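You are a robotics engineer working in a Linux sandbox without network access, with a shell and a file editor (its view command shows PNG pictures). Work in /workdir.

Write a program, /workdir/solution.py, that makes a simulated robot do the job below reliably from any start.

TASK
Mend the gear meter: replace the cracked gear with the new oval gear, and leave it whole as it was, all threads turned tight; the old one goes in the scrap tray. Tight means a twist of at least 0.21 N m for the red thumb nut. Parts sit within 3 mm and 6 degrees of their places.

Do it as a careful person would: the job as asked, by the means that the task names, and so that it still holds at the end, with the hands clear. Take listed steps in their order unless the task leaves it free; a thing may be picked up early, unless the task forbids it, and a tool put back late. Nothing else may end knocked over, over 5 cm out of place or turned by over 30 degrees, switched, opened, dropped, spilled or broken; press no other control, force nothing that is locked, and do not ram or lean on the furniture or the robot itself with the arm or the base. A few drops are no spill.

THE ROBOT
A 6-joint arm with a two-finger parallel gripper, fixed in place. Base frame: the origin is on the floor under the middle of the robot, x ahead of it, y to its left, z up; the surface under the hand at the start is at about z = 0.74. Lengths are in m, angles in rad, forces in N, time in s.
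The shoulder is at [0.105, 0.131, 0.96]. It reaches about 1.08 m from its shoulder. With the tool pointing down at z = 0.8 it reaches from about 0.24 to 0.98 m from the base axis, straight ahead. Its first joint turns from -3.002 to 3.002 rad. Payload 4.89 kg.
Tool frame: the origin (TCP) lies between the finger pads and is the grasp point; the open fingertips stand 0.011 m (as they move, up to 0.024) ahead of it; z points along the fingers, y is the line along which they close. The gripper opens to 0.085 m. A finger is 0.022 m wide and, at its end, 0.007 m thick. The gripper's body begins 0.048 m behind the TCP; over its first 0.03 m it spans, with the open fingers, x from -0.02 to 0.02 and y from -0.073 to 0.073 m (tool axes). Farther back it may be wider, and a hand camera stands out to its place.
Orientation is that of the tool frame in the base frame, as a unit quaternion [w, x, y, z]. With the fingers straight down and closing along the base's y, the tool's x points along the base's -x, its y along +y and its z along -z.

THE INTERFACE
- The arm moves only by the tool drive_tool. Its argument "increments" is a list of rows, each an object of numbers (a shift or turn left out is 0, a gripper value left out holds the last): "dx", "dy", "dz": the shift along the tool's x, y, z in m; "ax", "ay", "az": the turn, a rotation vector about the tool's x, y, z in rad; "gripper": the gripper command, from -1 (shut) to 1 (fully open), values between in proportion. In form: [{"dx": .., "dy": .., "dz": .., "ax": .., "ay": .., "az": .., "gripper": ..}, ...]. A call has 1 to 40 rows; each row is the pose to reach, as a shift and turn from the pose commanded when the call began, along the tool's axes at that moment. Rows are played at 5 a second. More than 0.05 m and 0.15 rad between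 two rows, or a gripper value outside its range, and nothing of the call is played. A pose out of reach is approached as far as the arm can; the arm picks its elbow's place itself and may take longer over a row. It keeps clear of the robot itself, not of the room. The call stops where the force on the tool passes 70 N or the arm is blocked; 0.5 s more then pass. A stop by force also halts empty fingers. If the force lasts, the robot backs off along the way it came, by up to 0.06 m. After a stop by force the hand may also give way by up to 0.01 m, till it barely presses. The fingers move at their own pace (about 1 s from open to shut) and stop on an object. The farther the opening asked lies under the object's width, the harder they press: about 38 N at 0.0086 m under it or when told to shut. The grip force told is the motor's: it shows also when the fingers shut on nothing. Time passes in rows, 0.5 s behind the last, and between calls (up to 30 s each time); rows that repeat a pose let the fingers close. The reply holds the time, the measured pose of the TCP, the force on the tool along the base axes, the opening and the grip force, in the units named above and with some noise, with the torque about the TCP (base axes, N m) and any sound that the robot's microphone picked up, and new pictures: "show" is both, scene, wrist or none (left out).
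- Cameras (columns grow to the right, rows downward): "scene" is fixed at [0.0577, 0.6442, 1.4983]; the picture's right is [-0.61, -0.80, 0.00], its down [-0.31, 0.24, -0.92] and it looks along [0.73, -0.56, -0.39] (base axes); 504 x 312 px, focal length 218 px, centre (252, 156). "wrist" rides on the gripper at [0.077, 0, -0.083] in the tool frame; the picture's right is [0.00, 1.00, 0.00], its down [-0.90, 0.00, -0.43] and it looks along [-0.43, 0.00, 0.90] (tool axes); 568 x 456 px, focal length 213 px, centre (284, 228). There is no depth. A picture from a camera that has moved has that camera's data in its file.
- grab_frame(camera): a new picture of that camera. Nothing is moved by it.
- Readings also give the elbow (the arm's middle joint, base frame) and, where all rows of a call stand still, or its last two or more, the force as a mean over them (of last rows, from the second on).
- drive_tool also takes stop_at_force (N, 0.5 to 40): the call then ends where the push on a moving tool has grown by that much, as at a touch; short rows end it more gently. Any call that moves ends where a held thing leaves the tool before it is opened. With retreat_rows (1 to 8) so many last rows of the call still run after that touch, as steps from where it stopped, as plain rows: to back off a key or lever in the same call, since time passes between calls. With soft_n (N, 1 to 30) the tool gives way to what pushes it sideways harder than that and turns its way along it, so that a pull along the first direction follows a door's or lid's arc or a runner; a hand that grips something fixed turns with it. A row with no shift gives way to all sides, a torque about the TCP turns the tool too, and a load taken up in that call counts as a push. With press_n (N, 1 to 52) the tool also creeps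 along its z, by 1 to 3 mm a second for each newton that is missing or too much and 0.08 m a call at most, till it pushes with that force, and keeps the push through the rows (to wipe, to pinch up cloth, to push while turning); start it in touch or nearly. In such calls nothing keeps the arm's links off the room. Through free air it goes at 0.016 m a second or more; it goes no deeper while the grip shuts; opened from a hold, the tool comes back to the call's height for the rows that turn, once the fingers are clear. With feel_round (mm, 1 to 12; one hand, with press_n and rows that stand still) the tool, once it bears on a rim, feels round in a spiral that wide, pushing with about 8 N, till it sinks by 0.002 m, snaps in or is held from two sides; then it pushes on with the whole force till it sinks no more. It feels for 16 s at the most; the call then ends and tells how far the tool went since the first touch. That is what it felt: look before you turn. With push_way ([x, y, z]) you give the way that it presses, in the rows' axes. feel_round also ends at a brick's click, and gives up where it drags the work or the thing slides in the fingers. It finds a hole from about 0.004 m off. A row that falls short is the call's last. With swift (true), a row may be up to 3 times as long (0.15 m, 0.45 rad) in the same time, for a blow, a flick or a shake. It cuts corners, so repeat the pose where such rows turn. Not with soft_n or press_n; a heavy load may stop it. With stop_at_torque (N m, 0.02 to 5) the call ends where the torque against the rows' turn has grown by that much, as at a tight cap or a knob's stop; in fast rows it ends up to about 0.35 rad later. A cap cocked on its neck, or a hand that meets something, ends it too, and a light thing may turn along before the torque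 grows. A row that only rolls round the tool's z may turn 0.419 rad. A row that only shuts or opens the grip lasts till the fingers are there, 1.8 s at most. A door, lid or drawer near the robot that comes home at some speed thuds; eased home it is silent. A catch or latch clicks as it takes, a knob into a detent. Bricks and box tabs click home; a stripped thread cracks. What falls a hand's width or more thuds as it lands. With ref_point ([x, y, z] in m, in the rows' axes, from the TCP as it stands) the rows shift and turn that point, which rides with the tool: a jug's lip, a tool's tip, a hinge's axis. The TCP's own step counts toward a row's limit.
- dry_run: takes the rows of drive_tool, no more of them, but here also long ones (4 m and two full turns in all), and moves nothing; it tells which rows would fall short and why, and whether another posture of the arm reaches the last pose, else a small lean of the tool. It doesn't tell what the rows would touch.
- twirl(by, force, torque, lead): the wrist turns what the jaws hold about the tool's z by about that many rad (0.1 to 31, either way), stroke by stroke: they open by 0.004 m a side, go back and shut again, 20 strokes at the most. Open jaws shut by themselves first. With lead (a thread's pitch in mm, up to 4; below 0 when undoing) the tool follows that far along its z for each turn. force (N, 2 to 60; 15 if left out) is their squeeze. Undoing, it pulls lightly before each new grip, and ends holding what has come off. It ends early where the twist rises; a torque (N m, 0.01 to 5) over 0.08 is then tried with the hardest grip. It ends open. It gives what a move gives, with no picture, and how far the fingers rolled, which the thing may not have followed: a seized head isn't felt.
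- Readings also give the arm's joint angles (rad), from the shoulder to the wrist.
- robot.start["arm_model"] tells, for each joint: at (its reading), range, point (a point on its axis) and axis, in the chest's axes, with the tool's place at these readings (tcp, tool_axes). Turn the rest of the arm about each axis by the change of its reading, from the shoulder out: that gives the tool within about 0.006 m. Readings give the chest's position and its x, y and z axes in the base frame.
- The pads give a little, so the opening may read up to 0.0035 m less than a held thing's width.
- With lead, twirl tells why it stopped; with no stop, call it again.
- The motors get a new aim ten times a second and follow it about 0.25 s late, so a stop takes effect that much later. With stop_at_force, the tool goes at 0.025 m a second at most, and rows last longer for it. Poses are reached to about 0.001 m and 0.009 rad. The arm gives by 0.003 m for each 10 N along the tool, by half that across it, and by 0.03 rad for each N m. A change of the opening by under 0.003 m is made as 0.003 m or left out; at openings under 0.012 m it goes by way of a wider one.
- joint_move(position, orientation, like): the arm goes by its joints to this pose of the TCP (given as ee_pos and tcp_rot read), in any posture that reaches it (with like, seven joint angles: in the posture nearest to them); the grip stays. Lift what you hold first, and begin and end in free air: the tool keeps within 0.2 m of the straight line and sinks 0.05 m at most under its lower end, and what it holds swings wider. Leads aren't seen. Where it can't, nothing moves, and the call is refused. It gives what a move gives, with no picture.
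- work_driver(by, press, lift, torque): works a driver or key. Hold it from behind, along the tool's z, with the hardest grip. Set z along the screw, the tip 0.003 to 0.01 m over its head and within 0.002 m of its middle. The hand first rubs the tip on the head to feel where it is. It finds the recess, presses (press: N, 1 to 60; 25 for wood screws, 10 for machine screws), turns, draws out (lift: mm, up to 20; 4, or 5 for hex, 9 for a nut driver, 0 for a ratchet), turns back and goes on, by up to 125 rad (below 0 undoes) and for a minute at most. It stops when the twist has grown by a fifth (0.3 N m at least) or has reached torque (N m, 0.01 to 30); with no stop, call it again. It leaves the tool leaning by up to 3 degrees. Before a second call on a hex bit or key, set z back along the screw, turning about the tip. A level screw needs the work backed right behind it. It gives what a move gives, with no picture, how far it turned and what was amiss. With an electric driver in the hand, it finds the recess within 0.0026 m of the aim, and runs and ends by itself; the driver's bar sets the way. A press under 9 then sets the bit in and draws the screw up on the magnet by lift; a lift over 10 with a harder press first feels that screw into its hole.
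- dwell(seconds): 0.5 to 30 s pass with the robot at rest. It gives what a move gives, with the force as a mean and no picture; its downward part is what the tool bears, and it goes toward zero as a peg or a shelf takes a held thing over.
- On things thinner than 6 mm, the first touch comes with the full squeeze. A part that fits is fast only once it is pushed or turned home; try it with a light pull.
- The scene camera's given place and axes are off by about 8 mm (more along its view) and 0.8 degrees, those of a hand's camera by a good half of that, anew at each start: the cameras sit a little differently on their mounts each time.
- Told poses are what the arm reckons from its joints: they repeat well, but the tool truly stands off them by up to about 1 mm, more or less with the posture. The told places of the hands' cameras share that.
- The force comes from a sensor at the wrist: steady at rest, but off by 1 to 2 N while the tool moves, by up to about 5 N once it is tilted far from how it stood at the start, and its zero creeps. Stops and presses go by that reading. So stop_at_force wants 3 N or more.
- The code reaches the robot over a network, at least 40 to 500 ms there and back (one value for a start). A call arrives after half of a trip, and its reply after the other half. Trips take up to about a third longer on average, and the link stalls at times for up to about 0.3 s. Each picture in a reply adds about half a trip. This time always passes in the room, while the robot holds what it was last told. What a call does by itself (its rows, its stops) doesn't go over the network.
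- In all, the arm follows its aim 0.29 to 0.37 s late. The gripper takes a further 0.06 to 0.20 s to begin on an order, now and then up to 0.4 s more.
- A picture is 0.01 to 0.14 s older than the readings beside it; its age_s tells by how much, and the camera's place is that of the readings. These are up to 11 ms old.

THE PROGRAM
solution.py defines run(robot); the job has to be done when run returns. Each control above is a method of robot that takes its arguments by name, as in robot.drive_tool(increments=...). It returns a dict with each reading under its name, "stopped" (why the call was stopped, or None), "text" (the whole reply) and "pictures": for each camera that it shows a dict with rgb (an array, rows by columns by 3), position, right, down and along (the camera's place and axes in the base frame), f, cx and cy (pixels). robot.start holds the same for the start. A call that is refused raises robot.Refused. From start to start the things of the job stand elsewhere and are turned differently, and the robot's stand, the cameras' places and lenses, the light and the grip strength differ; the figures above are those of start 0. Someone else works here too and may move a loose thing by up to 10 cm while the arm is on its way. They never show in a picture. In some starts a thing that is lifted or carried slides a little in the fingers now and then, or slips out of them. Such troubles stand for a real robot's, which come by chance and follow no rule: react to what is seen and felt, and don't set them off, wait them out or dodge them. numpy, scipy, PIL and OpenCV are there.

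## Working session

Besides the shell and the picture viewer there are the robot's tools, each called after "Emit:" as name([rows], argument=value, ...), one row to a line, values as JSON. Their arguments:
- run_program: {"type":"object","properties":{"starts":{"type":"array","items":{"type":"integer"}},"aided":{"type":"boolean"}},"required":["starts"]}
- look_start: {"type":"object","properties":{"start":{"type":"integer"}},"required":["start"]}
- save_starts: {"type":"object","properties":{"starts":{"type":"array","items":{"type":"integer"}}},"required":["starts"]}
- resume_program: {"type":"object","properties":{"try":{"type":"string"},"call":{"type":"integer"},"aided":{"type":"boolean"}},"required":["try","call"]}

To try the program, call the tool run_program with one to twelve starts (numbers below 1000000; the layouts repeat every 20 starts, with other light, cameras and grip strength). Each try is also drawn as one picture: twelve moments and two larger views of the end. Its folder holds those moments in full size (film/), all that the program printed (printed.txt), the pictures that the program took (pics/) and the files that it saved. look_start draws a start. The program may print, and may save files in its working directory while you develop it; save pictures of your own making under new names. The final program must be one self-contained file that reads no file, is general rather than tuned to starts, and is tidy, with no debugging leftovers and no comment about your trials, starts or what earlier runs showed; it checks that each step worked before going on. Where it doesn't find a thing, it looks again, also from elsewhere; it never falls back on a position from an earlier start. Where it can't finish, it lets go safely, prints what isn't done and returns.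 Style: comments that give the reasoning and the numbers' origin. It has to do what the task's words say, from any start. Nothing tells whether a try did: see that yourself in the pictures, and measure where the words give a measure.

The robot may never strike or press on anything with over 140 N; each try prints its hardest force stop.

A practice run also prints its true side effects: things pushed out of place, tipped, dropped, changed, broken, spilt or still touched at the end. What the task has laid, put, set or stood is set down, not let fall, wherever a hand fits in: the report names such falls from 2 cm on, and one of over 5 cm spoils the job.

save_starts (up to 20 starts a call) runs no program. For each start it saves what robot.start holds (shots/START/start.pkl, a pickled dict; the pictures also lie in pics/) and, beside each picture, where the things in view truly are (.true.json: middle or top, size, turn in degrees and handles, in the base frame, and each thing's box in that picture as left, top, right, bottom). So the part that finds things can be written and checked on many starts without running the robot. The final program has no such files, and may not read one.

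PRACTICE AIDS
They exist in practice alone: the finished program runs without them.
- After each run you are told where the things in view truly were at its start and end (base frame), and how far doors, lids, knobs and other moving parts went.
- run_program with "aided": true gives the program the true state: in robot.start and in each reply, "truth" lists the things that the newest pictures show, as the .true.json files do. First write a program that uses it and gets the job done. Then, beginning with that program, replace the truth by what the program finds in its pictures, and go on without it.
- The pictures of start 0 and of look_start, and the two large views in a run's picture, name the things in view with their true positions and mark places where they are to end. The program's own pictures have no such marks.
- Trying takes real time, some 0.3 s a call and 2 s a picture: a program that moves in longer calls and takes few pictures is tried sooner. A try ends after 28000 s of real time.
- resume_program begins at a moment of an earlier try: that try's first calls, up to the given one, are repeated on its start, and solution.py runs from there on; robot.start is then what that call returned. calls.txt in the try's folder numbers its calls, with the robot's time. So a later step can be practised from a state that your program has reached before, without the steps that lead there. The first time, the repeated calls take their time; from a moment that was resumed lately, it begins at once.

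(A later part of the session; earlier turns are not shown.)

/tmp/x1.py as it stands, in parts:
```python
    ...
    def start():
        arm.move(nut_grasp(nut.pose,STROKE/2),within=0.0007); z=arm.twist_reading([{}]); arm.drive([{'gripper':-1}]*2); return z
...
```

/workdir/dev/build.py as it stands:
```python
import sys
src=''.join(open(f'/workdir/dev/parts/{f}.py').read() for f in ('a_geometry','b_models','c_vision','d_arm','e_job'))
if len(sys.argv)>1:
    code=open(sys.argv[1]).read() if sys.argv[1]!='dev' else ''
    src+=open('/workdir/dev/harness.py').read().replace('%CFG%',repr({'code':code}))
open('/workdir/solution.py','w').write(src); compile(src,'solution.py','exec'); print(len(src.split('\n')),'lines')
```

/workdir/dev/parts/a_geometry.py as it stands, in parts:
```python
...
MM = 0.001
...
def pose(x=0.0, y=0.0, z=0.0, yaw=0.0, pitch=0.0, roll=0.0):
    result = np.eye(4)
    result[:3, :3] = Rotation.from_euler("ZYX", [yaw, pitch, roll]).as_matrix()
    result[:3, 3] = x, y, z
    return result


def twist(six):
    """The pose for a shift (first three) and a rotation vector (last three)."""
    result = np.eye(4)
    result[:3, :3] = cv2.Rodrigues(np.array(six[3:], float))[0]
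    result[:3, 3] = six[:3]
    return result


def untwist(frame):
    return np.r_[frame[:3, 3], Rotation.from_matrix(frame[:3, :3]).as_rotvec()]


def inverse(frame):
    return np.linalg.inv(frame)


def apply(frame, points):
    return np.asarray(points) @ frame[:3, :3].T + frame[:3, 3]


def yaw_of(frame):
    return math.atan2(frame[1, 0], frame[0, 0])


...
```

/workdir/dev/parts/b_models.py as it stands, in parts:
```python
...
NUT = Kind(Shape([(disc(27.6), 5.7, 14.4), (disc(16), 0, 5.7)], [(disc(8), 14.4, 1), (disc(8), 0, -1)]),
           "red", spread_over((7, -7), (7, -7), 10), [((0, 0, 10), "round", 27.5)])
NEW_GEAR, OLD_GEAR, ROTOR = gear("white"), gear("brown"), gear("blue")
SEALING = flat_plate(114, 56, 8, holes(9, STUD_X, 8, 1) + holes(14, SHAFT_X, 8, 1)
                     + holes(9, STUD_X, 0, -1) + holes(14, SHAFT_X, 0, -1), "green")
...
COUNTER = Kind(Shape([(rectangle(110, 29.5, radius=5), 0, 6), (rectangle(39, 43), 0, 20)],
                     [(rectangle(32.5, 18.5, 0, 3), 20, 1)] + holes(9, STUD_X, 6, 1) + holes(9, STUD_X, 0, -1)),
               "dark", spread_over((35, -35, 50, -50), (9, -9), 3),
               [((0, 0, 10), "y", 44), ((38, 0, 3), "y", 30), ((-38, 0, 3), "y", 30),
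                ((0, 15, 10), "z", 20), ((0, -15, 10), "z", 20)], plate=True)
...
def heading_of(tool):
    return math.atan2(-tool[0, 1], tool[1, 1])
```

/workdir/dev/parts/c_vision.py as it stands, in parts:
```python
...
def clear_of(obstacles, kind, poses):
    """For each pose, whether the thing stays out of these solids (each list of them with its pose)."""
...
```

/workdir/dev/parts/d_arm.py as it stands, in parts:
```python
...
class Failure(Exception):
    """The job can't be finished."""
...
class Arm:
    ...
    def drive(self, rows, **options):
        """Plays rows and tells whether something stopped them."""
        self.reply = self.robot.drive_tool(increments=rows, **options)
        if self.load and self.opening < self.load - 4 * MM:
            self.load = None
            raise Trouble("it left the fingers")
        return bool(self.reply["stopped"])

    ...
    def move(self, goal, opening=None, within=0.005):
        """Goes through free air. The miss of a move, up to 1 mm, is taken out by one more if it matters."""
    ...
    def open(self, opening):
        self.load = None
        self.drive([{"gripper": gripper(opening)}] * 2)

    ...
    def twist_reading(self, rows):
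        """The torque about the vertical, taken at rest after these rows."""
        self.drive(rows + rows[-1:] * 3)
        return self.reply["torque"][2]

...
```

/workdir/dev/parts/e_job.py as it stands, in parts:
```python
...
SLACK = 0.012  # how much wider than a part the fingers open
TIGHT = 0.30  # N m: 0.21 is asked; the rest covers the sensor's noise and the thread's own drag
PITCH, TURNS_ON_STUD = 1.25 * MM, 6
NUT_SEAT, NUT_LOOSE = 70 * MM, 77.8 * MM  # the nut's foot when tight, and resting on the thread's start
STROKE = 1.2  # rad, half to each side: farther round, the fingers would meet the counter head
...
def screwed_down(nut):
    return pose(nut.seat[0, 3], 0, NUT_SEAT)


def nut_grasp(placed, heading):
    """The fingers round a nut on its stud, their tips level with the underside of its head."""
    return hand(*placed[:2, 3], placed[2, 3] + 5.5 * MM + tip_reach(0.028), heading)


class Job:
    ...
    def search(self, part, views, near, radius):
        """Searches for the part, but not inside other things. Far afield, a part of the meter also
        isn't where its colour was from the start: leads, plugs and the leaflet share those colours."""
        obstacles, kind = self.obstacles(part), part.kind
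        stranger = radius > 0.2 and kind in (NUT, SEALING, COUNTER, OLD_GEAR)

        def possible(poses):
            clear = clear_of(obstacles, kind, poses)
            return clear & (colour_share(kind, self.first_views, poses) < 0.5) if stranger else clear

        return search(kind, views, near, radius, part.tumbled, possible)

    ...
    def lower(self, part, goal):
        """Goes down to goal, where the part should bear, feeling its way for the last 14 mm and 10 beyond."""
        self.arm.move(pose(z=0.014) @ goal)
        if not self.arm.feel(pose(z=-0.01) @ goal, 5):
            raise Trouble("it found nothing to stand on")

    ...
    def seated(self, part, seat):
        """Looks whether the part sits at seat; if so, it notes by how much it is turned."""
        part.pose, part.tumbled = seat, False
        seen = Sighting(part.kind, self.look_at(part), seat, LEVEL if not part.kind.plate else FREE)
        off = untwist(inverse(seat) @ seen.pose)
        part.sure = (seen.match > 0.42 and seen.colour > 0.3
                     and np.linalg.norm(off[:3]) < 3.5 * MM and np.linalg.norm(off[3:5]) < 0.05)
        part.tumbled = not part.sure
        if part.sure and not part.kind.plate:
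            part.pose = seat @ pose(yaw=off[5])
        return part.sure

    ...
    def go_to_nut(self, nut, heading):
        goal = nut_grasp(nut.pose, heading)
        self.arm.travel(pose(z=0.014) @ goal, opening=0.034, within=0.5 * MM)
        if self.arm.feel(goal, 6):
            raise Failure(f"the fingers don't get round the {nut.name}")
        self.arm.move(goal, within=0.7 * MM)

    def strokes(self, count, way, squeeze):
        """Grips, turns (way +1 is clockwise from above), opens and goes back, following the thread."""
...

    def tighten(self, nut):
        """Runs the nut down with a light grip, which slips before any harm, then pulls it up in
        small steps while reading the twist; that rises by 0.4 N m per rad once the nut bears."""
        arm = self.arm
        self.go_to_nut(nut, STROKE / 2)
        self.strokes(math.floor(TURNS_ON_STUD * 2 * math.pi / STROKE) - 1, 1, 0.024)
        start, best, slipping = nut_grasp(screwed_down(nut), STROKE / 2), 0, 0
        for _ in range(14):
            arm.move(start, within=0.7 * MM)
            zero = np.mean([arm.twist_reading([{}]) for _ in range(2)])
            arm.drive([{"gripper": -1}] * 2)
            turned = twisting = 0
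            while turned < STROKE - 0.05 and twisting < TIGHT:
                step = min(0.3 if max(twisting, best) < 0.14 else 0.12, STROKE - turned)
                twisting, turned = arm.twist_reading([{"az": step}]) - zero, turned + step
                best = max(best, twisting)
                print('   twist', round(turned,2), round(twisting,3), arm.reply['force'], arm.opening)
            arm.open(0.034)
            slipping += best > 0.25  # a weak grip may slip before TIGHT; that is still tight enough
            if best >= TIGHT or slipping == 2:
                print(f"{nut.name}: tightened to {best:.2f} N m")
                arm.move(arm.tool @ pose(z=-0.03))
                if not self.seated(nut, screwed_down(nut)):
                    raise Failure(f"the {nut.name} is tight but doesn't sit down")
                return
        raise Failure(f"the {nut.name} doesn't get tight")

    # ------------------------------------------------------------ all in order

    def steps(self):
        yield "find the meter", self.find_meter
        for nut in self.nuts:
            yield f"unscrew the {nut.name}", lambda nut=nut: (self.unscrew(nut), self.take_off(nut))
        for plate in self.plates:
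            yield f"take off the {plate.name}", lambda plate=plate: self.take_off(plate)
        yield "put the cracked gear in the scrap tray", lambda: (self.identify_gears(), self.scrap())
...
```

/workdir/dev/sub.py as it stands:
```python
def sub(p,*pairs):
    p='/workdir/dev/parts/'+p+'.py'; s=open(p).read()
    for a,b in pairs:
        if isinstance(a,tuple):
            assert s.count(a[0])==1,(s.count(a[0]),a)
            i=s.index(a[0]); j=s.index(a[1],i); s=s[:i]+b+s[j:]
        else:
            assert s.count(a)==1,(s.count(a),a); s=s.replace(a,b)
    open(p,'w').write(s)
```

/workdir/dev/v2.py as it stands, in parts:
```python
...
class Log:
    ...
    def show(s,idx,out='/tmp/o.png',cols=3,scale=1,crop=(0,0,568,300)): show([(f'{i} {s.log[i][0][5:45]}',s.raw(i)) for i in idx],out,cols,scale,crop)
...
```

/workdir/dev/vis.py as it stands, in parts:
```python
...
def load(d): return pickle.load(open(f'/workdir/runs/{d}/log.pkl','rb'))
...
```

```bash
cd /workdir; for s in runs/018_*; do echo $s; grep -v search $s/out.txt | cut -c1-260; done
```

```text
runs/018_start23
    cal [0.0, -0.1, 8.6, 2.3, 0.4, -1.9, 0.2, 2.4, 3.2] 0.66 [770.4 -59.9]
 undone 17.0
0.12 [-0.01, 0.02, 0.04, 0.06, 0.12, 0.1, 0.19, 0.34, 0.29, 0.2] -35.0
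0.12 [0.25, 0.2, 0.04, 0.23, 0.29, 0.24, 0.21, 0.14, 0.33, 0.23] -38.0
0.12 [0.26, 0.19, 0.12, 0.16, 0.29, 0.24, 0.22, -0.01, 0.26, 0.22] -40.0
 undone 17.0
0.2 [-0.04, 0.05, 0.08, 0.23, 0.33, 0.16] -35.0
0.2 [0.19, 0.14, 0.32, 0.17, 0.34, 0.3] -37.0
0.2 [0.17, 0.01, 0.23, 0.15, 0.17, 0.21] -38.0
 undone 17.0
0.3 [0.03, 0.08, 0.25, 0.27] -36.0
0.3 [0.16, 0.25, 0.03, 0.23] -37.0
0.3 [0.15, 0.26, 0.0, 0.16] -37.0
 undone 18.0
0.4 [-0.06, 0.2, 0.18] -36.0
0.4 [0.08, 0.12, 0.25] -37.0
0.4 [-0.02, 0.17, 0.26] -37.0
 undone 17.0
fast 0.09000000000000001 -36.0
fast 0.16 -37.0
fast 0.22 -37.0
END 219 408.1
runs/018_start36
    cal [-0.6, -0.6, 0.6, 2.5, -3.4, 2.2, 1.2, -1.7, -1.6] 0.71 [ 60.  569.4]
 undone 17.0
0.12 [0.04, 0.08, 0.08, 0.11, 0.16, 0.16, 0.19, 0.36, 0.31, 0.24] -36.0
0.12 [0.28, 0.23, 0.09, 0.21, 0.34, 0.21, 0.08, 0.04, 0.33, 0.25] -39.0
0.12 [0.39, 0.26, 0.14, 0.14, 0.36, 0.29, 0.15, 0.03, 0.28, 0.19] -41.0
 undone 17.0
0.2 [0.04, 0.08, 0.17, 0.25, 0.41, 0.25] -36.0
0.2 [0.24, 0.03, 0.37, 0.1, 0.26, 0.34] -38.0
0.2 [0.29, 0.04, 0.37, 0.18, 0.16, 0.29] -39.0
 undone 17.0
0.3 [0.05, 0.15, 0.33, 0.24] -36.0
0.3 [0.14, 0.32, -0.02, 0.22] -37.0
0.3 [0.09, 0.33, 0.09, 0.3] -38.0
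 undone 18.0
0.4 [0.09, 0.18, 0.19] -36.0
0.4 [0.06, 0.04, 0.24] -37.0
0.4 [0.04, 0.23, 0.35] -38.0
 undone 18.0
fast 0.21 -36.0
fast 0.33 -38.0
fast 0.25 -38.0
END 205 339.3
```

```bash
cd /workdir && cat > /tmp/e.py <<'E'
exec(open('/workdir/dev/sub.py').read())
sub('e_job',
('''        def possible(poses):
            clear = clear_of(obstacles, kind, poses)
''','''        twins = [other.pose for other in self.parts if other.kind is kind and other is not part]

        def possible(poses):
            clear = clear_of(obstacles, kind, poses)
            for twin in twins:  # the other nut, which might also be fitted a little too high
                clear &= np.linalg.norm(poses[:, :2, 3] - twin[:2, 3], axis=1) > 0.018
'''),
('''(NUT, SEALING, COUNTER, OLD_GEAR)

''','''(NUT, SEALING, COUNTER, OLD_GEAR)
'''),
('''        part.sure = (seen.match > 0.42 and seen.colour > 0.3
                     and np.linalg.norm(off[:3]) < 3.5 * MM and np.linalg.norm(off[3:5]) < 0.05)
''','''        # Seen from above, heights come out up to 3.5 mm too large and tilts up to 0.035 rad.
        part.sure = (seen.match > 0.42 and seen.colour > 0.3 and np.linalg.norm(off[:2]) < 2.5 * MM
                     and abs(off[2] - MM) < 4 * MM and np.linalg.norm(off[3:5]) < 0.06)
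'''),
('''the last 14 mm and 10 beyond."""
        self.arm.move(pose(z=0.014) @ goal)''','''the last 25 mm and 10 beyond."""
        self.arm.move(pose(z=0.025) @ goal)'''),
(('    def tighten(','    # ------------------------------------------------------------ all in'),'''    def pull_up(self):
        """One stroke with the full grip, in steps. Returns the largest twist read at rest between them."""
        arm = self.arm
        zero = np.mean([arm.twist_reading([{}]) for _ in range(2)])
        arm.drive([{"gripper": -1}] * 2)
        largest = 0
        for _ in range(6):
            largest = max(largest, arm.twist_reading([{"az": STROKE / 6}]) - zero)
            if largest >= AMPLY_TIGHT:
                break
        arm.open(0.034)
        return largest

    def tighten(self, nut):
        """Runs the nut down with a light grip, then pulls it up. The full grip slips at about twice
        the twist that is asked, which spares the thread; and since a slipping grip reads less than
        it has given, a few strokes that read over TIGHT count as much as one that reads far over."""
        arm, seat = self.arm, screwed_down(nut)
        self.go_to_nut(nut, STROKE / 2)
        self.strokes(math.floor(TURNS_ON_STUD * 2 * math.pi / STROKE) - 1, 1, 0.024)
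        twists = []
        while max(twists, default=0) < AMPLY_TIGHT and sum(value > TIGHT for value in twists) < 3:
            if len(twists) == 16:
                raise Failure(f"the {nut.name} doesn't get tight")
            arm.move(nut_grasp(seat, STROKE / 2), within=0.7 * MM)
            twists.append(self.pull_up())
        print(f"{nut.name}: tightened to {max(twists):.2f} N m")
        arm.move(arm.tool @ pose(z=-0.03))
        if not self.seated(nut, seat):
            raise Failure(f"the {nut.name} is tight but doesn't sit down")

'''),
('''TIGHT = 0.30  # N m: 0.21 is asked; the rest covers the sensor's noise and the thread's own drag
''','''TIGHT, AMPLY_TIGHT = 0.23, 0.34  # N m: the 0.21 asked plus the sensor's noise; 0.21 plus 60 %
'''))
E
python3 /tmp/e.py
cat > dev/harness.py <<'E'


# ======== DEV HARNESS ========
import os,sys,pickle,contextlib,traceback,time
_run=run
CFG=%CFG%
class Proxy:
    def __init__(s,r): s.r=r; s.start=r.start; s.Refused=r.Refused; s.n=0; s.log=[]; s.job=None; s.hook=None; s.notes=[]; s.truth=False
    def drive_tool(s,**kw):
        f=sys._getframe(2); names=[]
        while f and len(names)<6:
            if f.f_code.co_name not in('<listcomp>','<lambda>','drive','wrapped'): names.append(f.f_code.co_name)
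            f=f.f_back
        if s.hook: kw=s.hook(kw,names) or kw
        rep=s.r.drive_tool(**kw); s.n+=1; s.t=rep['time']; names=names[:4]
        a=s.job.arm; w,x,y,z=rep['tcp_rot']; T=inverse(a.frame)@twist(np.r_[rep['ee_pos'],Rotation.from_quat([x,y,z,w]).as_rotvec()])
        s.trace.write(f"{s.n} {rep['time']:.0f} {'<'.join(names)} {(T[:3,3]*1000).round(1).tolist()} h{math.degrees(heading_of(T)):.0f} t{math.degrees(math.acos(min(1,-T[2,2]))):.0f} F{rep['force']} w{rep['gripper_width']*1000:.1f} {(rep['stopped'] or '')[:50]}{' PIC%d'%len(s.log) if kw.get('show') else ''}\n"); s.trace.flush()
        extra=[l for l in rep['text'].split('\n') if l.split(':')[0] not in KNOWN and l and not l.startswith('stopped in')]
        if extra and not kw.get('show'): say('text',extra)
        if kw.get('show'): s.log.append(('<'.join(names),{k:v for k,v in rep.items() if k!='text'}))
        return rep
KNOWN={'time','ee_pos','tcp_rot','force','mean force','torque','gripper_width','grasp_force','joint angles','elbow',"joints allow a turn about the tool's z of",'chest position','chest axes'}
def fmt(T,kind):
    return f"{(apply(T,kind.middle)*1000).round(1).tolist()} yaw {math.degrees(yaw_of(T)):.1f} tilt {math.degrees(math.acos(np.clip(T[2,2],-1,1))):.0f}"
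def say(*a): print('   ',PX.n,*a)
def wrap_fn(owner,name,after,before=lambda *a:None):
    f=getattr(owner,name) if owner else globals()[name]
    def wrapped(*a,**k):
        b=before(*a); r=f(*a,**k); after(r,b,*a); return r
    setattr(owner,name,wrapped) if owner else globals().__setitem__(name,wrapped)
def run(robot):
    global PX
    PX=P=Proxy(robot); P.trace=open('trace.txt','w'); P.t=0
    seed=int(os.getcwd().split('start')[-1].split('_')[0]); rng=np.random.default_rng(seed); last=[]
    wrap_fn(Job,'__init__',lambda r,b,s,*a:setattr(P,'job',s))
    wrap_fn(Sighting,'__init__',lambda r,b,s,*a:last.append(s))
    def a1(r,b,kind,views,near,radius,tumbled=False,*a):
        if radius!=0.03: say('search',kind.colour,len(views),'T' if tumbled else '',None if r is None else fmt(r.pose,kind)+' m%.2f c%.2f e%.3f'%(r.match,r.colour,r.evidence/len(views)/len(kind.shape.points)))
    wrap_fn(None,'search',a1)
    def a2(r,b,s,part):
        d=untwist(inverse(b)@part.held); P.notes.append(('hold',part.name,len(P.log)-1,b,part.held))
        if np.abs(d).max()>1e-6 or not r: say('HOLD',part.name,r,(d*1000).round(1))
    wrap_fn(Job,'check_hold',a2,lambda s,part:part.held)
    wrap_fn(Job,'seated',lambda r,b,s,part,seat:say('seated' if r else 'UNSEATED',part.name,(untwist(inverse(seat)@last[-1].pose)*1000).round(1).tolist(),'m%.2f c%.2f'%(last[-1].match,last[-1].colour)))
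    wrap_fn(None,'fit_camera',lambda r,b,*a:say('cal',(r[0]*1000).round(1).tolist(),round(r[1],2),((P.job.arm.frame@pose(*r[0][6:8]))[:2,3]*1000).round(1)))
    wrap_fn(Job,'pull_up',lambda r,b,s:say('pull',round(r,2)))
    wrap_fn(Job,'lay_down',lambda r,b,s,part,spot:say('laid',part.name,r,fmt(part.pose,part.kind)))
    wrap_fn(Job,'let_go',lambda r,b,s,part:say('LOST',part.name,fmt(part.pose,part.kind)) if part.pose is not None else 0)
    exec(CFG.get('code',''),dict(globals(),P=P,rng=rng,seed=seed,G=globals()))
    with open('out.txt','w',buffering=1) as f, contextlib.redirect_stdout(f):
        try: _run(P)
        except Exception: traceback.print_exc(file=f)
        print('END',P.n,P.t)
    a=P.job.arm
    pickle.dump(dict(log=P.log,notes=P.notes,frame=a.frame,mount=a.mount,white=a.white),open('log2.pkl','wb'))
E
cat > dev/brief.sh <<'E'
#!/bin/bash
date
for s in /workdir/runs/$1_*; do echo "== $(basename $s)"; grep -v '^done\| search \| seated \| laid \| pull \| cal ' $s/out.txt | cut -c1-${2:-170}; done
E
chmod +x dev/brief.sh; python3 dev/build.py dev
```

```text
1412 lines
```

Emit:
run_program(starts=[104,105,106,107,108,109,110,117])

```text
start 104: the program ran to its end; ended at 1131 s after 489 calls; force stops 0; side effects: none; picture: runs/019_start104/film.png
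truly, at the start (base frame, m): oval gear middle [0.707, -0.036, 0.755], turned 116.0 degrees; sealing plate middle [0.62, -0.11, 0.786], turned -90.0 degrees; bearing cover middle [0.62, -0.11, 0.797], turned -90.0 degrees; counter head middle [0.62, -0.11, 0.814], turned -90.0 degrees; red thumb nut middle [0.62, -0.065, 0.818], turned -90.0 degrees; red thumb nut middle [0.62, -0.155, 0.818], turned -90.0 degrees; scrap tray top [0.67, -0.325, 0.744], turned -90.0 degrees; red lead middle [0.551, -0.542, 0.743]; red plug middle [0.658, -0.51, 0.746], turned -90.0 degrees; blue lead middle [0.552, -0.662, 0.743]
truly, at the end (base frame, m): sealing plate middle [0.62, -0.11, 0.786], turned -90.0 degrees; bearing cover middle [0.62, -0.11, 0.797], turned -90.0 degrees; counter head middle [0.62, -0.11, 0.814], turned -90.0 degrees; red thumb nut middle [0.62, -0.065, 0.818], turned -33.0 degrees; red thumb nut middle [0.62, -0.155, 0.818], turned -28.0 degrees; cracked gear middle [0.667, -0.325, 0.759], turned -90.0 degrees; scrap tray top [0.67, -0.325, 0.744], turned -90.0 degrees; scrap tray middle [0.67, -0.325, 0.751], turned -90.0 degrees; gear meter leaflet middle [0.891, -0.08, 0.873], turned -89.0 degrees; green spares tray middle [0.67, 0.095, 0.745], turned -90.0 degrees; spanner middle [0.36, 0.045, 0.744], turned -87.0 degrees; red plug middle [0.658, -0.51, 0.746], turned -90.0 degrees; red lead middle [0.551, -0.542, 0.743]

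start 105: the program ran to its end; ended at 1121 s after 485 calls; force stops 0; side effects: none; picture: runs/019_start105/film.png
truly, at the start (base frame, m): oval gear middle [0.59, -0.003, 0.755], turned 97.0 degrees; sealing plate middle [0.72, -0.06, 0.786], turned -90.0 degrees; bearing cover middle [0.72, -0.06, 0.797], turned -90.0 degrees; counter head middle [0.72, -0.06, 0.814], turned -90.0 degrees; red thumb nut middle [0.72, -0.015, 0.818], turned -90.0 degrees; red thumb nut middle [0.72, -0.105, 0.818], turned -90.0 degrees; scrap tray top [0.77, -0.275, 0.744], turned -90.0 degrees; spanner middle [0.46, 0.095, 0.744], turned -87.0 degrees
truly, at the end (base frame, m): sealing plate middle [0.72, -0.06, 0.786], turned -90.0 degrees; bearing cover middle [0.72, -0.06, 0.797], turned -90.0 degrees; counter head middle [0.719, -0.06, 0.814], turned -90.0 degrees; red thumb nut middle [0.72, -0.015, 0.818], turned -42.0 degrees; red thumb nut middle [0.72, -0.105, 0.818], turned -21.0 degrees; cracked gear middle [0.77, -0.275, 0.759], turned -90.0 degrees; scrap tray top [0.77, -0.275, 0.744], turned -90.0 degrees; scrap tray middle [0.77, -0.275, 0.751], turned -90.0 degrees; gear meter leaflet middle [0.954, -0.171, 0.873], turned -83.0 degrees; green spares tray middle [0.77, 0.145, 0.745], turned -90.0 degrees; spanner middle [0.46, 0.095, 0.744], turned -87.0 degrees; red plug middle [0.758, -0.46, 0.746], turned -90.0 degrees; red lead middle [0.651, -0.492, 0.743]

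start 106: the program ran to its end; ended at 1376 s after 555 calls; force stops 0; side effects: none; picture: runs/019_start106/film.png
truly, at the start (base frame, m): oval gear middle [0.835, -0.096, 0.755], turned 43.0 degrees; sealing plate middle [0.72, -0.06, 0.786], turned -90.0 degrees; bearing cover middle [0.72, -0.06, 0.797], turned -90.0 degrees; counter head middle [0.72, -0.06, 0.814], turned -90.0 degrees; red thumb nut middle [0.72, -0.015, 0.818], turned -90.0 degrees; red thumb nut middle [0.72, -0.105, 0.818], turned -90.0 degrees; scrap tray top [0.77, -0.275, 0.744], turned -90.0 degrees; red lead middle [0.651, -0.492, 0.743]; blue lead middle [0.652, -0.613, 0.743]
truly, at the end (base frame, m): sealing plate middle [0.721, -0.06, 0.786], turned -90.0 degrees; bearing cover middle [0.721, -0.06, 0.797], turned -90.0 degrees; counter head middle [0.72, -0.06, 0.814], turned -90.0 degrees; red thumb nut middle [0.72, -0.015, 0.818], turned -60.0 degrees; red thumb nut middle [0.72, -0.105, 0.818], turned -28.0 degrees; cracked gear middle [0.77, -0.275, 0.759], turned -90.0 degrees; scrap tray top [0.77, -0.275, 0.744], turned -90.0 degrees; scrap tray middle [0.77, -0.275, 0.751], turned -90.0 degrees; gear meter leaflet middle [0.993, -0.087, 0.873], turned -97.0 degrees; spanner middle [0.46, 0.095, 0.744], turned -87.0 degrees; red plug middle [0.758, -0.46, 0.746], turned -90.0 degrees; red lead middle [0.651, -0.492, 0.743]

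start 107: the program ran to its end; ended at 1188 s after 441 calls; force stops 0; side effects: none; picture: runs/019_start107/film.png
truly, at the start (base frame, m): oval gear middle [0.506, -0.162, 0.755], turned -138.0 degrees; sealing plate middle [0.67, -0.16, 0.786], turned -90.0 degrees; bearing cover middle [0.67, -0.16, 0.797], turned -90.0 degrees; counter head middle [0.67, -0.16, 0.814], turned -90.0 degrees; red thumb nut middle [0.67, -0.115, 0.818], turned -90.0 degrees; red thumb nut middle [0.67, -0.205, 0.818], turned -90.0 degrees; scrap tray top [0.72, -0.375, 0.744], turned -90.0 degrees; spanner middle [0.41, -0.005, 0.744], turned -87.0 degrees; green spares tray middle [0.72, 0.045, 0.745], turned -90.0 degrees
truly, at the end (base frame, m): sealing plate middle [0.67, -0.16, 0.786], turned -90.0 degrees; bearing cover middle [0.67, -0.159, 0.797], turned -90.0 degrees; counter head middle [0.67, -0.16, 0.814], turned -90.0 degrees; red thumb nut middle [0.67, -0.115, 0.818], turned -58.0 degrees; red thumb nut middle [0.67, -0.205, 0.818], turned -58.0 degrees; cracked gear middle [0.72, -0.376, 0.759], turned -90.0 degrees; scrap tray top [0.72, -0.375, 0.744], turned -90.0 degrees; scrap tray middle [0.72, -0.375, 0.751], turned -90.0 degrees; gear meter leaflet middle [0.945, -0.266, 0.873], turned -96.0 degrees; green spares tray middle [0.72, 0.045, 0.745], turned -90.0 degrees; spanner middle [0.41, -0.005, 0.744], turned -87.0 degrees; red plug middle [0.708, -0.56, 0.746], turned -90.0 degrees; red lead middle [0.601, -0.592, 0.743]

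start 108: the program ran to its end; ended at 35 s after 17 calls; force stops 0; side effects: none; picture: runs/019_start108/film.png
truly, at the start (base frame, m): oval gear middle [0.855, 0.203, 0.755], turned 62.0 degrees; sealing plate middle [0.67, -0.01, 0.786], turned -90.0 degrees; bearing cover middle [0.67, -0.01, 0.797], turned -90.0 degrees; counter head middle [0.67, -0.01, 0.814], turned -90.0 degrees; red thumb nut middle [0.67, 0.035, 0.818], turned -90.0 degrees; red thumb nut middle [0.67, -0.055, 0.818], turned -90.0 degrees; scrap tray top [0.72, -0.225, 0.744], turned -90.0 degrees; spanner middle [0.41, 0.145, 0.744], turned -87.0 degrees
truly, at the end (base frame, m): oval gear middle [0.855, 0.203, 0.755], turned 62.0 degrees; sealing plate middle [0.67, -0.01, 0.786], turned -90.0 degrees; bearing cover middle [0.67, -0.01, 0.797], turned -90.0 degrees; counter head middle [0.67, -0.01, 0.814], turned -90.0 degrees; red thumb nut middle [0.67, 0.035, 0.818], turned -90.0 degrees; red thumb nut middle [0.67, -0.055, 0.818], turned -90.0 degrees; scrap tray top [0.72, -0.225, 0.744], turned -90.0 degrees

start 109: the program ran to its end; ended at 1284 s after 478 calls; force stops 0; side effects: none; picture: runs/019_start109/film.png
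truly, at the start (base frame, m): oval gear middle [0.539, 0.087, 0.755], turned 24.0 degrees; sealing plate middle [0.62, -0.01, 0.786], turned -90.0 degrees; bearing cover middle [0.62, -0.01, 0.797], turned -90.0 degrees; counter head middle [0.62, -0.01, 0.814], turned -90.0 degrees; red thumb nut middle [0.62, 0.035, 0.818], turned -90.0 degrees; red thumb nut middle [0.62, -0.055, 0.818], turned -90.0 degrees; scrap tray top [0.67, -0.225, 0.744], turned -90.0 degrees; spanner middle [0.36, 0.145, 0.744], turned -87.0 degrees; green spares tray middle [0.67, 0.195, 0.745], turned -90.0 degrees
truly, at the end (base frame, m): sealing plate middle [0.62, -0.01, 0.786], turned -90.0 degrees; bearing cover middle [0.62, -0.01, 0.797], turned -90.0 degrees; counter head middle [0.62, -0.01, 0.814], turned -90.0 degrees; red thumb nut middle [0.62, 0.035, 0.818], turned -58.0 degrees; red thumb nut middle [0.62, -0.055, 0.818], turned -64.0 degrees; cracked gear middle [0.67, -0.225, 0.759], turned -90.0 degrees; scrap tray top [0.67, -0.225, 0.744], turned -90.0 degrees; scrap tray middle [0.67, -0.225, 0.751], turned -90.0 degrees; gear meter leaflet middle [0.896, -0.008, 0.873], turned -88.0 degrees; green spares tray middle [0.67, 0.195, 0.745], turned -90.0 degrees; spanner middle [0.36, 0.145, 0.744], turned -87.0 degrees; red plug middle [0.658, -0.41, 0.746], turned -90.0 degrees; red lead middle [0.551, -0.442, 0.743]

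start 110: the program ran to its end; ended at 1109 s after 430 calls; force stops 0; side effects: none; picture: runs/019_start110/film.png
truly, at the start (base frame, m): oval gear middle [0.867, -0.179, 0.755], turned -145.0 degrees; sealing plate middle [0.77, -0.16, 0.786], turned -90.0 degrees; bearing cover middle [0.77, -0.16, 0.797], turned -90.0 degrees; counter head middle [0.77, -0.16, 0.814], turned -90.0 degrees; red thumb nut middle [0.77, -0.115, 0.818], turned -90.0 degrees; red thumb nut middle [0.77, -0.205, 0.818], turned -90.0 degrees; scrap tray top [0.774, -0.303, 0.744], turned 2.0 degrees; scrap tray middle [0.774, -0.303, 0.751], turned 2.0 degrees; spanner middle [0.51, -0.005, 0.744], turned -87.0 degrees
truly, at the end (base frame, m): sealing plate middle [0.77, -0.16, 0.786], turned -90.0 degrees; bearing cover middle [0.77, -0.16, 0.797], turned -90.0 degrees; counter head middle [0.77, -0.16, 0.814], turned -90.0 degrees; red thumb nut middle [0.77, -0.115, 0.818], turned -87.0 degrees; red thumb nut middle [0.77, -0.205, 0.818], turned -83.0 degrees; cracked gear middle [0.774, -0.303, 0.759], turned -178.0 degrees; scrap tray top [0.774, -0.303, 0.744], turned 2.0 degrees; scrap tray middle [0.774, -0.303, 0.751], turned 2.0 degrees; gear meter leaflet middle [1.031, -0.227, 0.873], turned -95.0 degrees; green spares tray middle [0.82, 0.045, 0.745], turned -90.0 degrees; spanner middle [0.51, -0.005, 0.744], turned -87.0 degrees; red plug middle [0.808, -0.56, 0.746], turned -90.0 degrees; red lead middle [0.702, -0.592, 0.743]

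start 117: the program ran to its end; ended at 1260 s after 498 calls; force stops 0; side effects: none; picture: runs/019_start117/film.png
truly, at the start (base frame, m): oval gear middle [0.188, 0.833, 0.755], turned -34.0 degrees; sealing plate middle [0.375, 0.573, 0.786], turned -45.0 degrees; bearing cover middle [0.375, 0.573, 0.797], turned -45.0 degrees; counter head middle [0.375, 0.573, 0.814], turned -45.0 degrees; red thumb nut middle [0.343, 0.605, 0.818], turned -45.0 degrees; red thumb nut middle [0.407, 0.541, 0.818], turned -45.0 degrees; scrap tray top [0.562, 0.456, 0.744], turned -45.0 degrees; spanner middle [0.081, 0.498, 0.744], turned -42.0 degrees; green spares tray middle [0.265, 0.753, 0.745], turned -45.0 degrees; scrap tray middle [0.562, 0.456, 0.751], turned -45.0 degrees
truly, at the end (base frame, m): sealing plate middle [0.375, 0.573, 0.786], turned -45.0 degrees; bearing cover middle [0.374, 0.573, 0.797], turned -45.0 degrees; counter head middle [0.375, 0.572, 0.814], turned -45.0 degrees; red thumb nut middle [0.343, 0.605, 0.818], turned -26.0 degrees; red thumb nut middle [0.407, 0.541, 0.818], turned -12.0 degrees; cracked gear middle [0.563, 0.456, 0.759], turned -44.0 degrees; scrap tray top [0.562, 0.456, 0.744], turned -45.0 degrees; scrap tray middle [0.562, 0.456, 0.751], turned -45.0 degrees; gear meter leaflet middle [0.614, 0.708, 0.873], turned -42.0 degrees; green spares tray middle [0.265, 0.753, 0.745], turned -45.0 degrees; spanner middle [0.081, 0.498, 0.744], turned -42.0 degrees; red plug middle [0.684, 0.317, 0.746], turned -45.0 degrees; red lead middle [0.632, 0.218, 0.743]
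```

```bash
cd /workdir && dev/brief.sh 019
```

```text
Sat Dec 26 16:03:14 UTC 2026
== 019_start104
    214 text ['the tool went since the first touch: [-0.0002, 0.0003, -0.0251]']
left nut: tightened to 0.32 N m
right nut: tightened to 0.52 N m
END 489 1131.1
== 019_start105
    258 HOLD counter head True [-0.  -0.  -3.9 -0.   0.  -0. ]
left nut: tightened to 0.30 N m
right nut: tightened to 0.37 N m
END 485 1120.8
== 019_start106
sealing plate: it left the fingers; looking again
    138 LOST sealing plate [121.7, -205.1, 102.0] yaw -0.0 tilt 0
    236 text ['heard: thud']
new gear: it left the fingers; looking again
    238 LOST new gear [11.0, 60.1, 114.7] yaw 69.7 tilt 1
left nut: tightened to 0.29 N m
right nut: tightened to 0.30 N m
END 555 1376.2
== 019_start107
    213 text ['the tool went since the first touch: [-0.0009, 0.0, -0.0254]']
    261 HOLD counter head True [  0.3  -0.    0.    0.  -26.7  -0.2]
left nut: tightened to 0.37 N m
right nut: tightened to 0.43 N m
END 441 1187.4
== 019_start108
    13 text ["out of reach, approached as far as the arm can: row 9 (row 9: the arm would meet the robot's body; short by 0.009 m and 0.017 rad)"]
    14 text ["out of reach, approached as far as the arm can: row 1 (row 1: the arm would meet the robot's body; short by 0.04 m and 0.07 rad)"]
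    15 text ["out of reach, approached as far as the arm can: row 1 (row 1: the arm would meet the robot's body; short by 0.04 m and 0.07 rad)"]
    16 text ["out of reach, approached as far as the arm can: row 1 (row 1: the arm would meet the robot's body; short by 0.04 m and 0.07 rad)"]
Stopped, because the arm doesn't reach there. Not done: find the meter; unscrew the left nut; unscrew the right nut; take off the counter head; take off the bearing cover
END 17 35.3
== 019_start109
sealing plate: it left the fingers; looking again
    132 LOST sealing plate [0.1, 0.5, 64.8] yaw 0.1 tilt 0
left nut: tightened to 0.39 N m
right nut: tightened to 0.41 N m
END 478 1283.7
== 019_start110
left nut: tightened to 0.38 N m
right nut: tightened to 0.40 N m
END 430 1108.8
== 019_start117
left nut: tightened to 0.33 N m
right nut: tightened to 0.38 N m
END 498 1259.6
```

```bash
cd /workdir && cat runs/019_start108/trace.txt | cut -c1-130; head -3 runs/019_start108/out.txt; sed -n 206,216p runs/019_start104/trace.txt | cut -c1-130; sed -n 207,215p runs/019_start107/trace.txt | cut -c1-130; cat > /tmp/a.py <<'E'
exec(open('/workdir/dev/v2.py').read())
L=Log('019_start108')
for t,r in L.log: print(r['joint angles'],r['ee_pos'])
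import pickle; print(pickle.load(open('/workdir/shots/0/start.pkl','rb'))['arm_model'])
E
python3 /tmp/a.py
```

```text
1 2 move<travel<look_from<find_meter [-0.3, 627.2, 336.7] h90 t0 F[-0.8, -0.5, 0.0] w85.3 
2 3 look<look_from<find_meter<run [-0.3, 627.0, 336.9] h90 t0 F[-0.8, -0.3, -0.4] w85.3  PIC0
3 6 move<travel<look_from<find_meter [-0.0, 626.2, 336.7] h90 t0 F[0.3, -0.6, 0.4] w85.3 
4 7 look<look_from<find_meter<run [0.1, 626.2, 336.6] h90 t0 F[0.1, -0.6, 0.4] w85.3  PIC1
5 11 move<travel<look_from<find_meter [-1.4, 629.3, 334.7] h90 t0 F[-0.2, 0.3, 0.4] w85.3 
6 12 look<look_from<find_meter<run [-1.4, 629.3, 334.7] h90 t0 F[-0.2, 0.0, 0.6] w85.3  PIC2
7 16 move<travel<look_from<find_meter [217.7, 672.9, 256.7] h90 t0 F[-0.9, 0.3, 0.3] w85.3 
8 17 look<look_from<find_meter<run [217.5, 673.2, 256.8] h90 t0 F[-0.8, 0.0, 0.6] w85.3  PIC3
9 21 move<travel<look_from<find_meter [-1.4, 755.1, 337.1] h90 t0 F[-0.3, 0.2, 0.0] w85.3 
10 22 look<look_from<find_meter<run [-1.2, 755.2, 337.3] h90 t0 F[-0.1, 0.3, 0.0] w85.3  PIC4
11 27 move<travel<look_from<find_meter [-0.1, 626.9, 337.4] h90 t0 F[0.5, 0.1, 0.7] w85.3 
12 28 look<look_from<find_meter<run [0.2, 626.8, 337.5] h90 t0 F[0.2, -0.1, 0.6] w85.3  PIC5
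13 31 move<travel<look_from<find_meter [-396.4, 127.6, 338.0] h157 t0 F[-0.5, 0.4, 0.3] w85.3 
14 32 move<travel<look_from<find_meter [-396.6, 127.6, 338.1] h157 t0 F[-0.6, 0.6, 0.5] w85.3 
15 33 move<travel<look_from<find_meter [-396.6, 127.6, 338.1] h157 t0 F[-0.7, 0.4, 0.5] w85.3 
16 34 move<travel<look_from<find_meter [-396.6, 127.6, 338.1] h157 t0 F[-0.8, 0.4, 0.6] w85.3 
17 35 move<withdraw<run<run [-396.6, 127.6, 338.1] h157 t0 F[-0.8, 0.5, 0.6] w85.3 
    2 search red 1  None
    4 search red 1  None
    6 search red 1  [217.2, 625.7, 44.1] yaw -18.8 tilt 0 m0.86 c0.95 e0.262
206 542 close_on<take<bring<put_on [131.9, -226.0, 21.5] h0 t0 F[0.1, -0.5, 0.6] w56.0 
207 543 move<carry<thread_on<deliver [131.8, -225.9, 120.5] h0 t0 F[0.2, -0.7, -0.9] w56.0 
208 546 move<carry<thread_on<deliver [1.0, 0.3, 121.8] h-0 t0 F[0.1, -0.1, -0.7] w56.0 
209 548 look<check_hold<thread_on<deliver [1.1, 0.2, 120.4] h-0 t0 F[-0.2, -0.3, -0.5] w56.0  PIC36
210 549 move<thread_on<deliver<bring [-1.2, 0.1, 111.9] h-0 t0 F[-0.2, -0.1, -0.3] w56.0 
211 550 move<thread_on<deliver<bring [-1.2, 0.1, 111.8] h0 t0 F[-0.1, -0.5, -0.3] w56.0 
212 551 move<thread_on<deliver<bring [-1.2, 0.1, 111.6] h-0 t0 F[-0.1, -0.2, -0.6] w56.0 
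213 555 feel<thread_on<deliver<bring [-0.6, 0.7, 89.3] h-0 t0 F[-0.7, -0.2, 0.2] w56.0 stopped in row 14: the force on the tool ch
214 559 thread_on<deliver<bring<put_on [-0.6, 0.6, 63.8] h0 t0 F[-0.3, -0.5, 0.4] w56.0 stopped in row 5: it sank and bears again,
215 560 open<release<thread_on<deliver [-0.6, 0.6, 63.8] h0 t0 F[-0.3, -0.4, 0.0] w68.0 
216 561 move<release<thread_on<deliver [-0.7, 0.4, 98.5] h0 t0 F[0.2, -0.5, -0.2] w68.0 
207 603 close_on<take<bring<put_on [157.0, -222.8, 22.0] h-0 t0 F[0.4, 0.3, 0.7] w55.9 
208 605 move<carry<thread_on<deliver [156.6, -222.3, 120.6] h-0 t0 F[0.6, 1.1, -1.0] w55.9 
209 608 move<carry<thread_on<deliver [0.3, 0.2, 120.1] h0 t0 F[0.1, 0.0, -1.0] w55.9 
210 609 look<check_hold<thread_on<deliver [0.6, 0.0, 120.2] h0 t0 F[0.3, 0.2, -0.5] w55.9  PIC36
211 610 move<thread_on<deliver<bring [0.7, -0.1, 111.8] h0 t0 F[1.0, 0.3, -0.5] w55.9 
212 614 feel<thread_on<deliver<bring [1.0, 0.4, 90.2] h-0 t0 F[0.3, 0.6, 0.2] w55.9 stopped in row 14: the force on the tool chang
213 620 thread_on<deliver<bring<put_on [1.0, -0.6, 64.8] h-1 t0 F[-0.4, 0.6, 2.6] w55.9 stopped in row 5: it sank and bears again,
214 621 open<release<thread_on<deliver [1.0, -0.6, 64.8] h-1 t0 F[0.6, 0.0, -0.2] w68.0 
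215 623 move<release<thread_on<deliver [1.0, -0.4, 99.9] h-1 t0 F[0.8, -1.1, -0.1] w68.0 
[0.614, 0.197, 0.0, 1.522, 1.716, 1.573, -0.157] [0.4488, 0.4379, 1.0769]
[1.096, 0.25, 0.0, 1.457, 1.709, 1.574, -0.126] [0.2137, 0.5886, 1.0766]
[0.12, 0.168, 0.0, 1.56, 1.723, 1.567, -0.206] [0.5964, 0.2009, 1.0747]
[-0.199, 0.38, 0.0, 1.491, 1.874, 1.569, -0.518] [0.7074, 0.0072, 0.9968]
[0.644, 0.515, 0.0, 1.084, 1.597, 1.571, -0.133] [0.54, 0.528, 1.0773]
[1.555, 0.316, 0.0, 1.37, 1.688, 1.571, -0.119] [-0.0635, 0.6236, 1.0775]
{'at': [-0.32952, -0.05777, 0.0, 1.94273, 1.88618, 1.57062, -0.33004], 'range': [[-2.96706, 2.96706], [-1.65806, 1.95477], [0.0, 0.0], [0.03491, 2.86234], [-1.15192, 4.76475], [-2.96706, 2.96706], [-3.05433, 3.05433]], 'point': [[0.06, 0.0, 0.0], [0.1046, 0.1306, 0.0], [0.1046, 0.1306, 0.0], [0.0391, 0.0146, 0.4243], [0.3918, -0.1061, 0.3031], [0.4329, 0.0141, 0.3031], [0.5276, -0.0183, 0.2033]], 'axis': [[0.0, 0.0, 1.0], [0.3235, 0.9462, 0.0], [0.0, 0.0, 0.0], [0.3235, 0.9462, 0.0], [-0.3235, -0.9462, 0.0], [-0.9462, 0.3235, -0.0012], [0.0012, -0.0002, -1.0]], 'slides': [False, False, False, False, False, False, False], 'tcp': [0.5278, -0.0183, 0.0612], 'tool_axes': [[-1.0, -0.0006, -0.0012], [-0.0006, 1.0, -0.0002], [0.0012, -0.0002, -1.0]]}
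```

View /workdir/runs/019_start108/film.png

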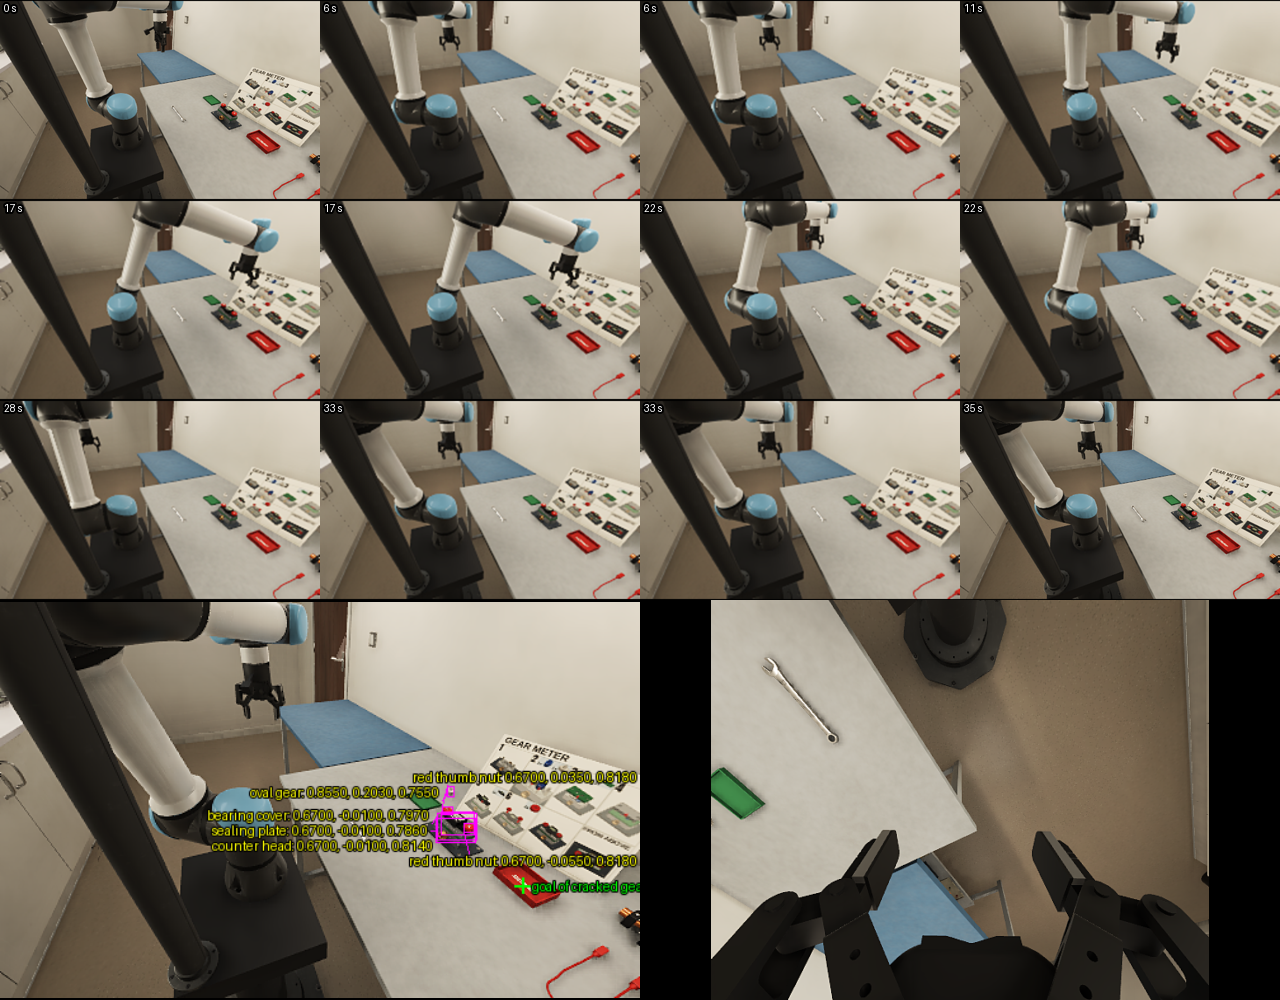

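```bash
cd /workdir && head -8 runs/019_start108/out.txt | cut -c1-150; cat > /tmp/a.py <<'E'
exec(open('/workdir/dev/v2.py').read())
L=Log('019_start108'); print(L.white)
L.show(range(6),scale=.7,crop=None)
import pickle
for i in range(20):
    s=pickle.load(open(f'/workdir/shots/{i}/start.pkl','rb')); p=s['pictures']['wrist']['rgb']
    print(i,np.round(s['ee_pos'],2),round(math.atan2(s['ee_pos'][1],s['ee_pos'][0]),2),np.median(p[:250].reshape(-1,3),0))
show([(str(i),pickle.load(open(f'/workdir/shots/{i}/start.pkl','rb'))['pictures']['wrist']['rgb']) for i in range(20)],'/tmp/o2.png',5,.5)
E
python3 /tmp/a.py
```

```text
    2 search red 1  None
    4 search red 1  None
    6 search red 1  [217.2, 625.7, 44.1] yaw -18.8 tilt 0 m0.86 c0.95 e0.262
    8 search red 1  [218.1, 627.8, 43.2] yaw -18.9 tilt 0 m0.90 c0.61 e0.200
    10 search red 1  None
    12 search red 1  None
    13 text ["out of reach, approached as far as the arm can: row 9 (row 9: the arm would meet the robot's body; short by 0.009 m and 0.017 rad)"]
    14 text ["out of reach, approached as far as the arm can: row 1 (row 1: the arm would meet the robot's body; short by 0.04 m and 0.07 rad)"]
[142. 123.  99.]
0 [ 0.53 -0.02  1.02] -0.03 [170. 163. 153.]
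1 [0.57 0.01 1.08] 0.02 [156. 155. 157.]
2 [0.54 0.13 1.07] 0.24 [148. 136. 127.]
3 [ 0.59 -0.1   1.06] -0.16 [150. 141. 131.]
4 [ 0.44 -0.24  1.05] -0.5 [140. 133. 126.]
5 [ 0.47 -0.33  1.1 ] -0.61 [154. 145. 138.]
6 [ 0.44 -0.22  1.02] -0.48 [159. 156. 148.]
7 [ 0.49 -0.08  1.06] -0.17 [146. 141. 140.]
8 [0.54 0.04 1.11] 0.08 [140. 135. 130.]
9 [ 0.4  -0.16  1.08] -0.37 [144. 145. 148.]
10 [0.52 0.2  1.02] 0.37 [167. 162. 156.]
11 [ 0.33 -0.35  1.12] -0.81 [117. 100.  81.]
12 [ 0.38 -0.26  1.12] -0.6 [186. 181. 173.]
13 [ 0.48 -0.12  1.03] -0.24 [204. 193. 184.]
14 [ 0.45 -0.27  1.09] -0.53 [152. 147. 132.]
15 [ 0.49 -0.18  1.1 ] -0.34 [144. 135. 123.]
16 [-0.15  0.5   1.07] 1.86 [162. 156. 149.]
17 [0.44 0.47 1.08] 0.82 [187. 171. 155.]
18 [ 0.55 -0.11  1.07] -0.2 [181. 174. 160.]
19 [ 0.37 -0.38  1.1 ] -0.8 [147. 145. 146.]
```

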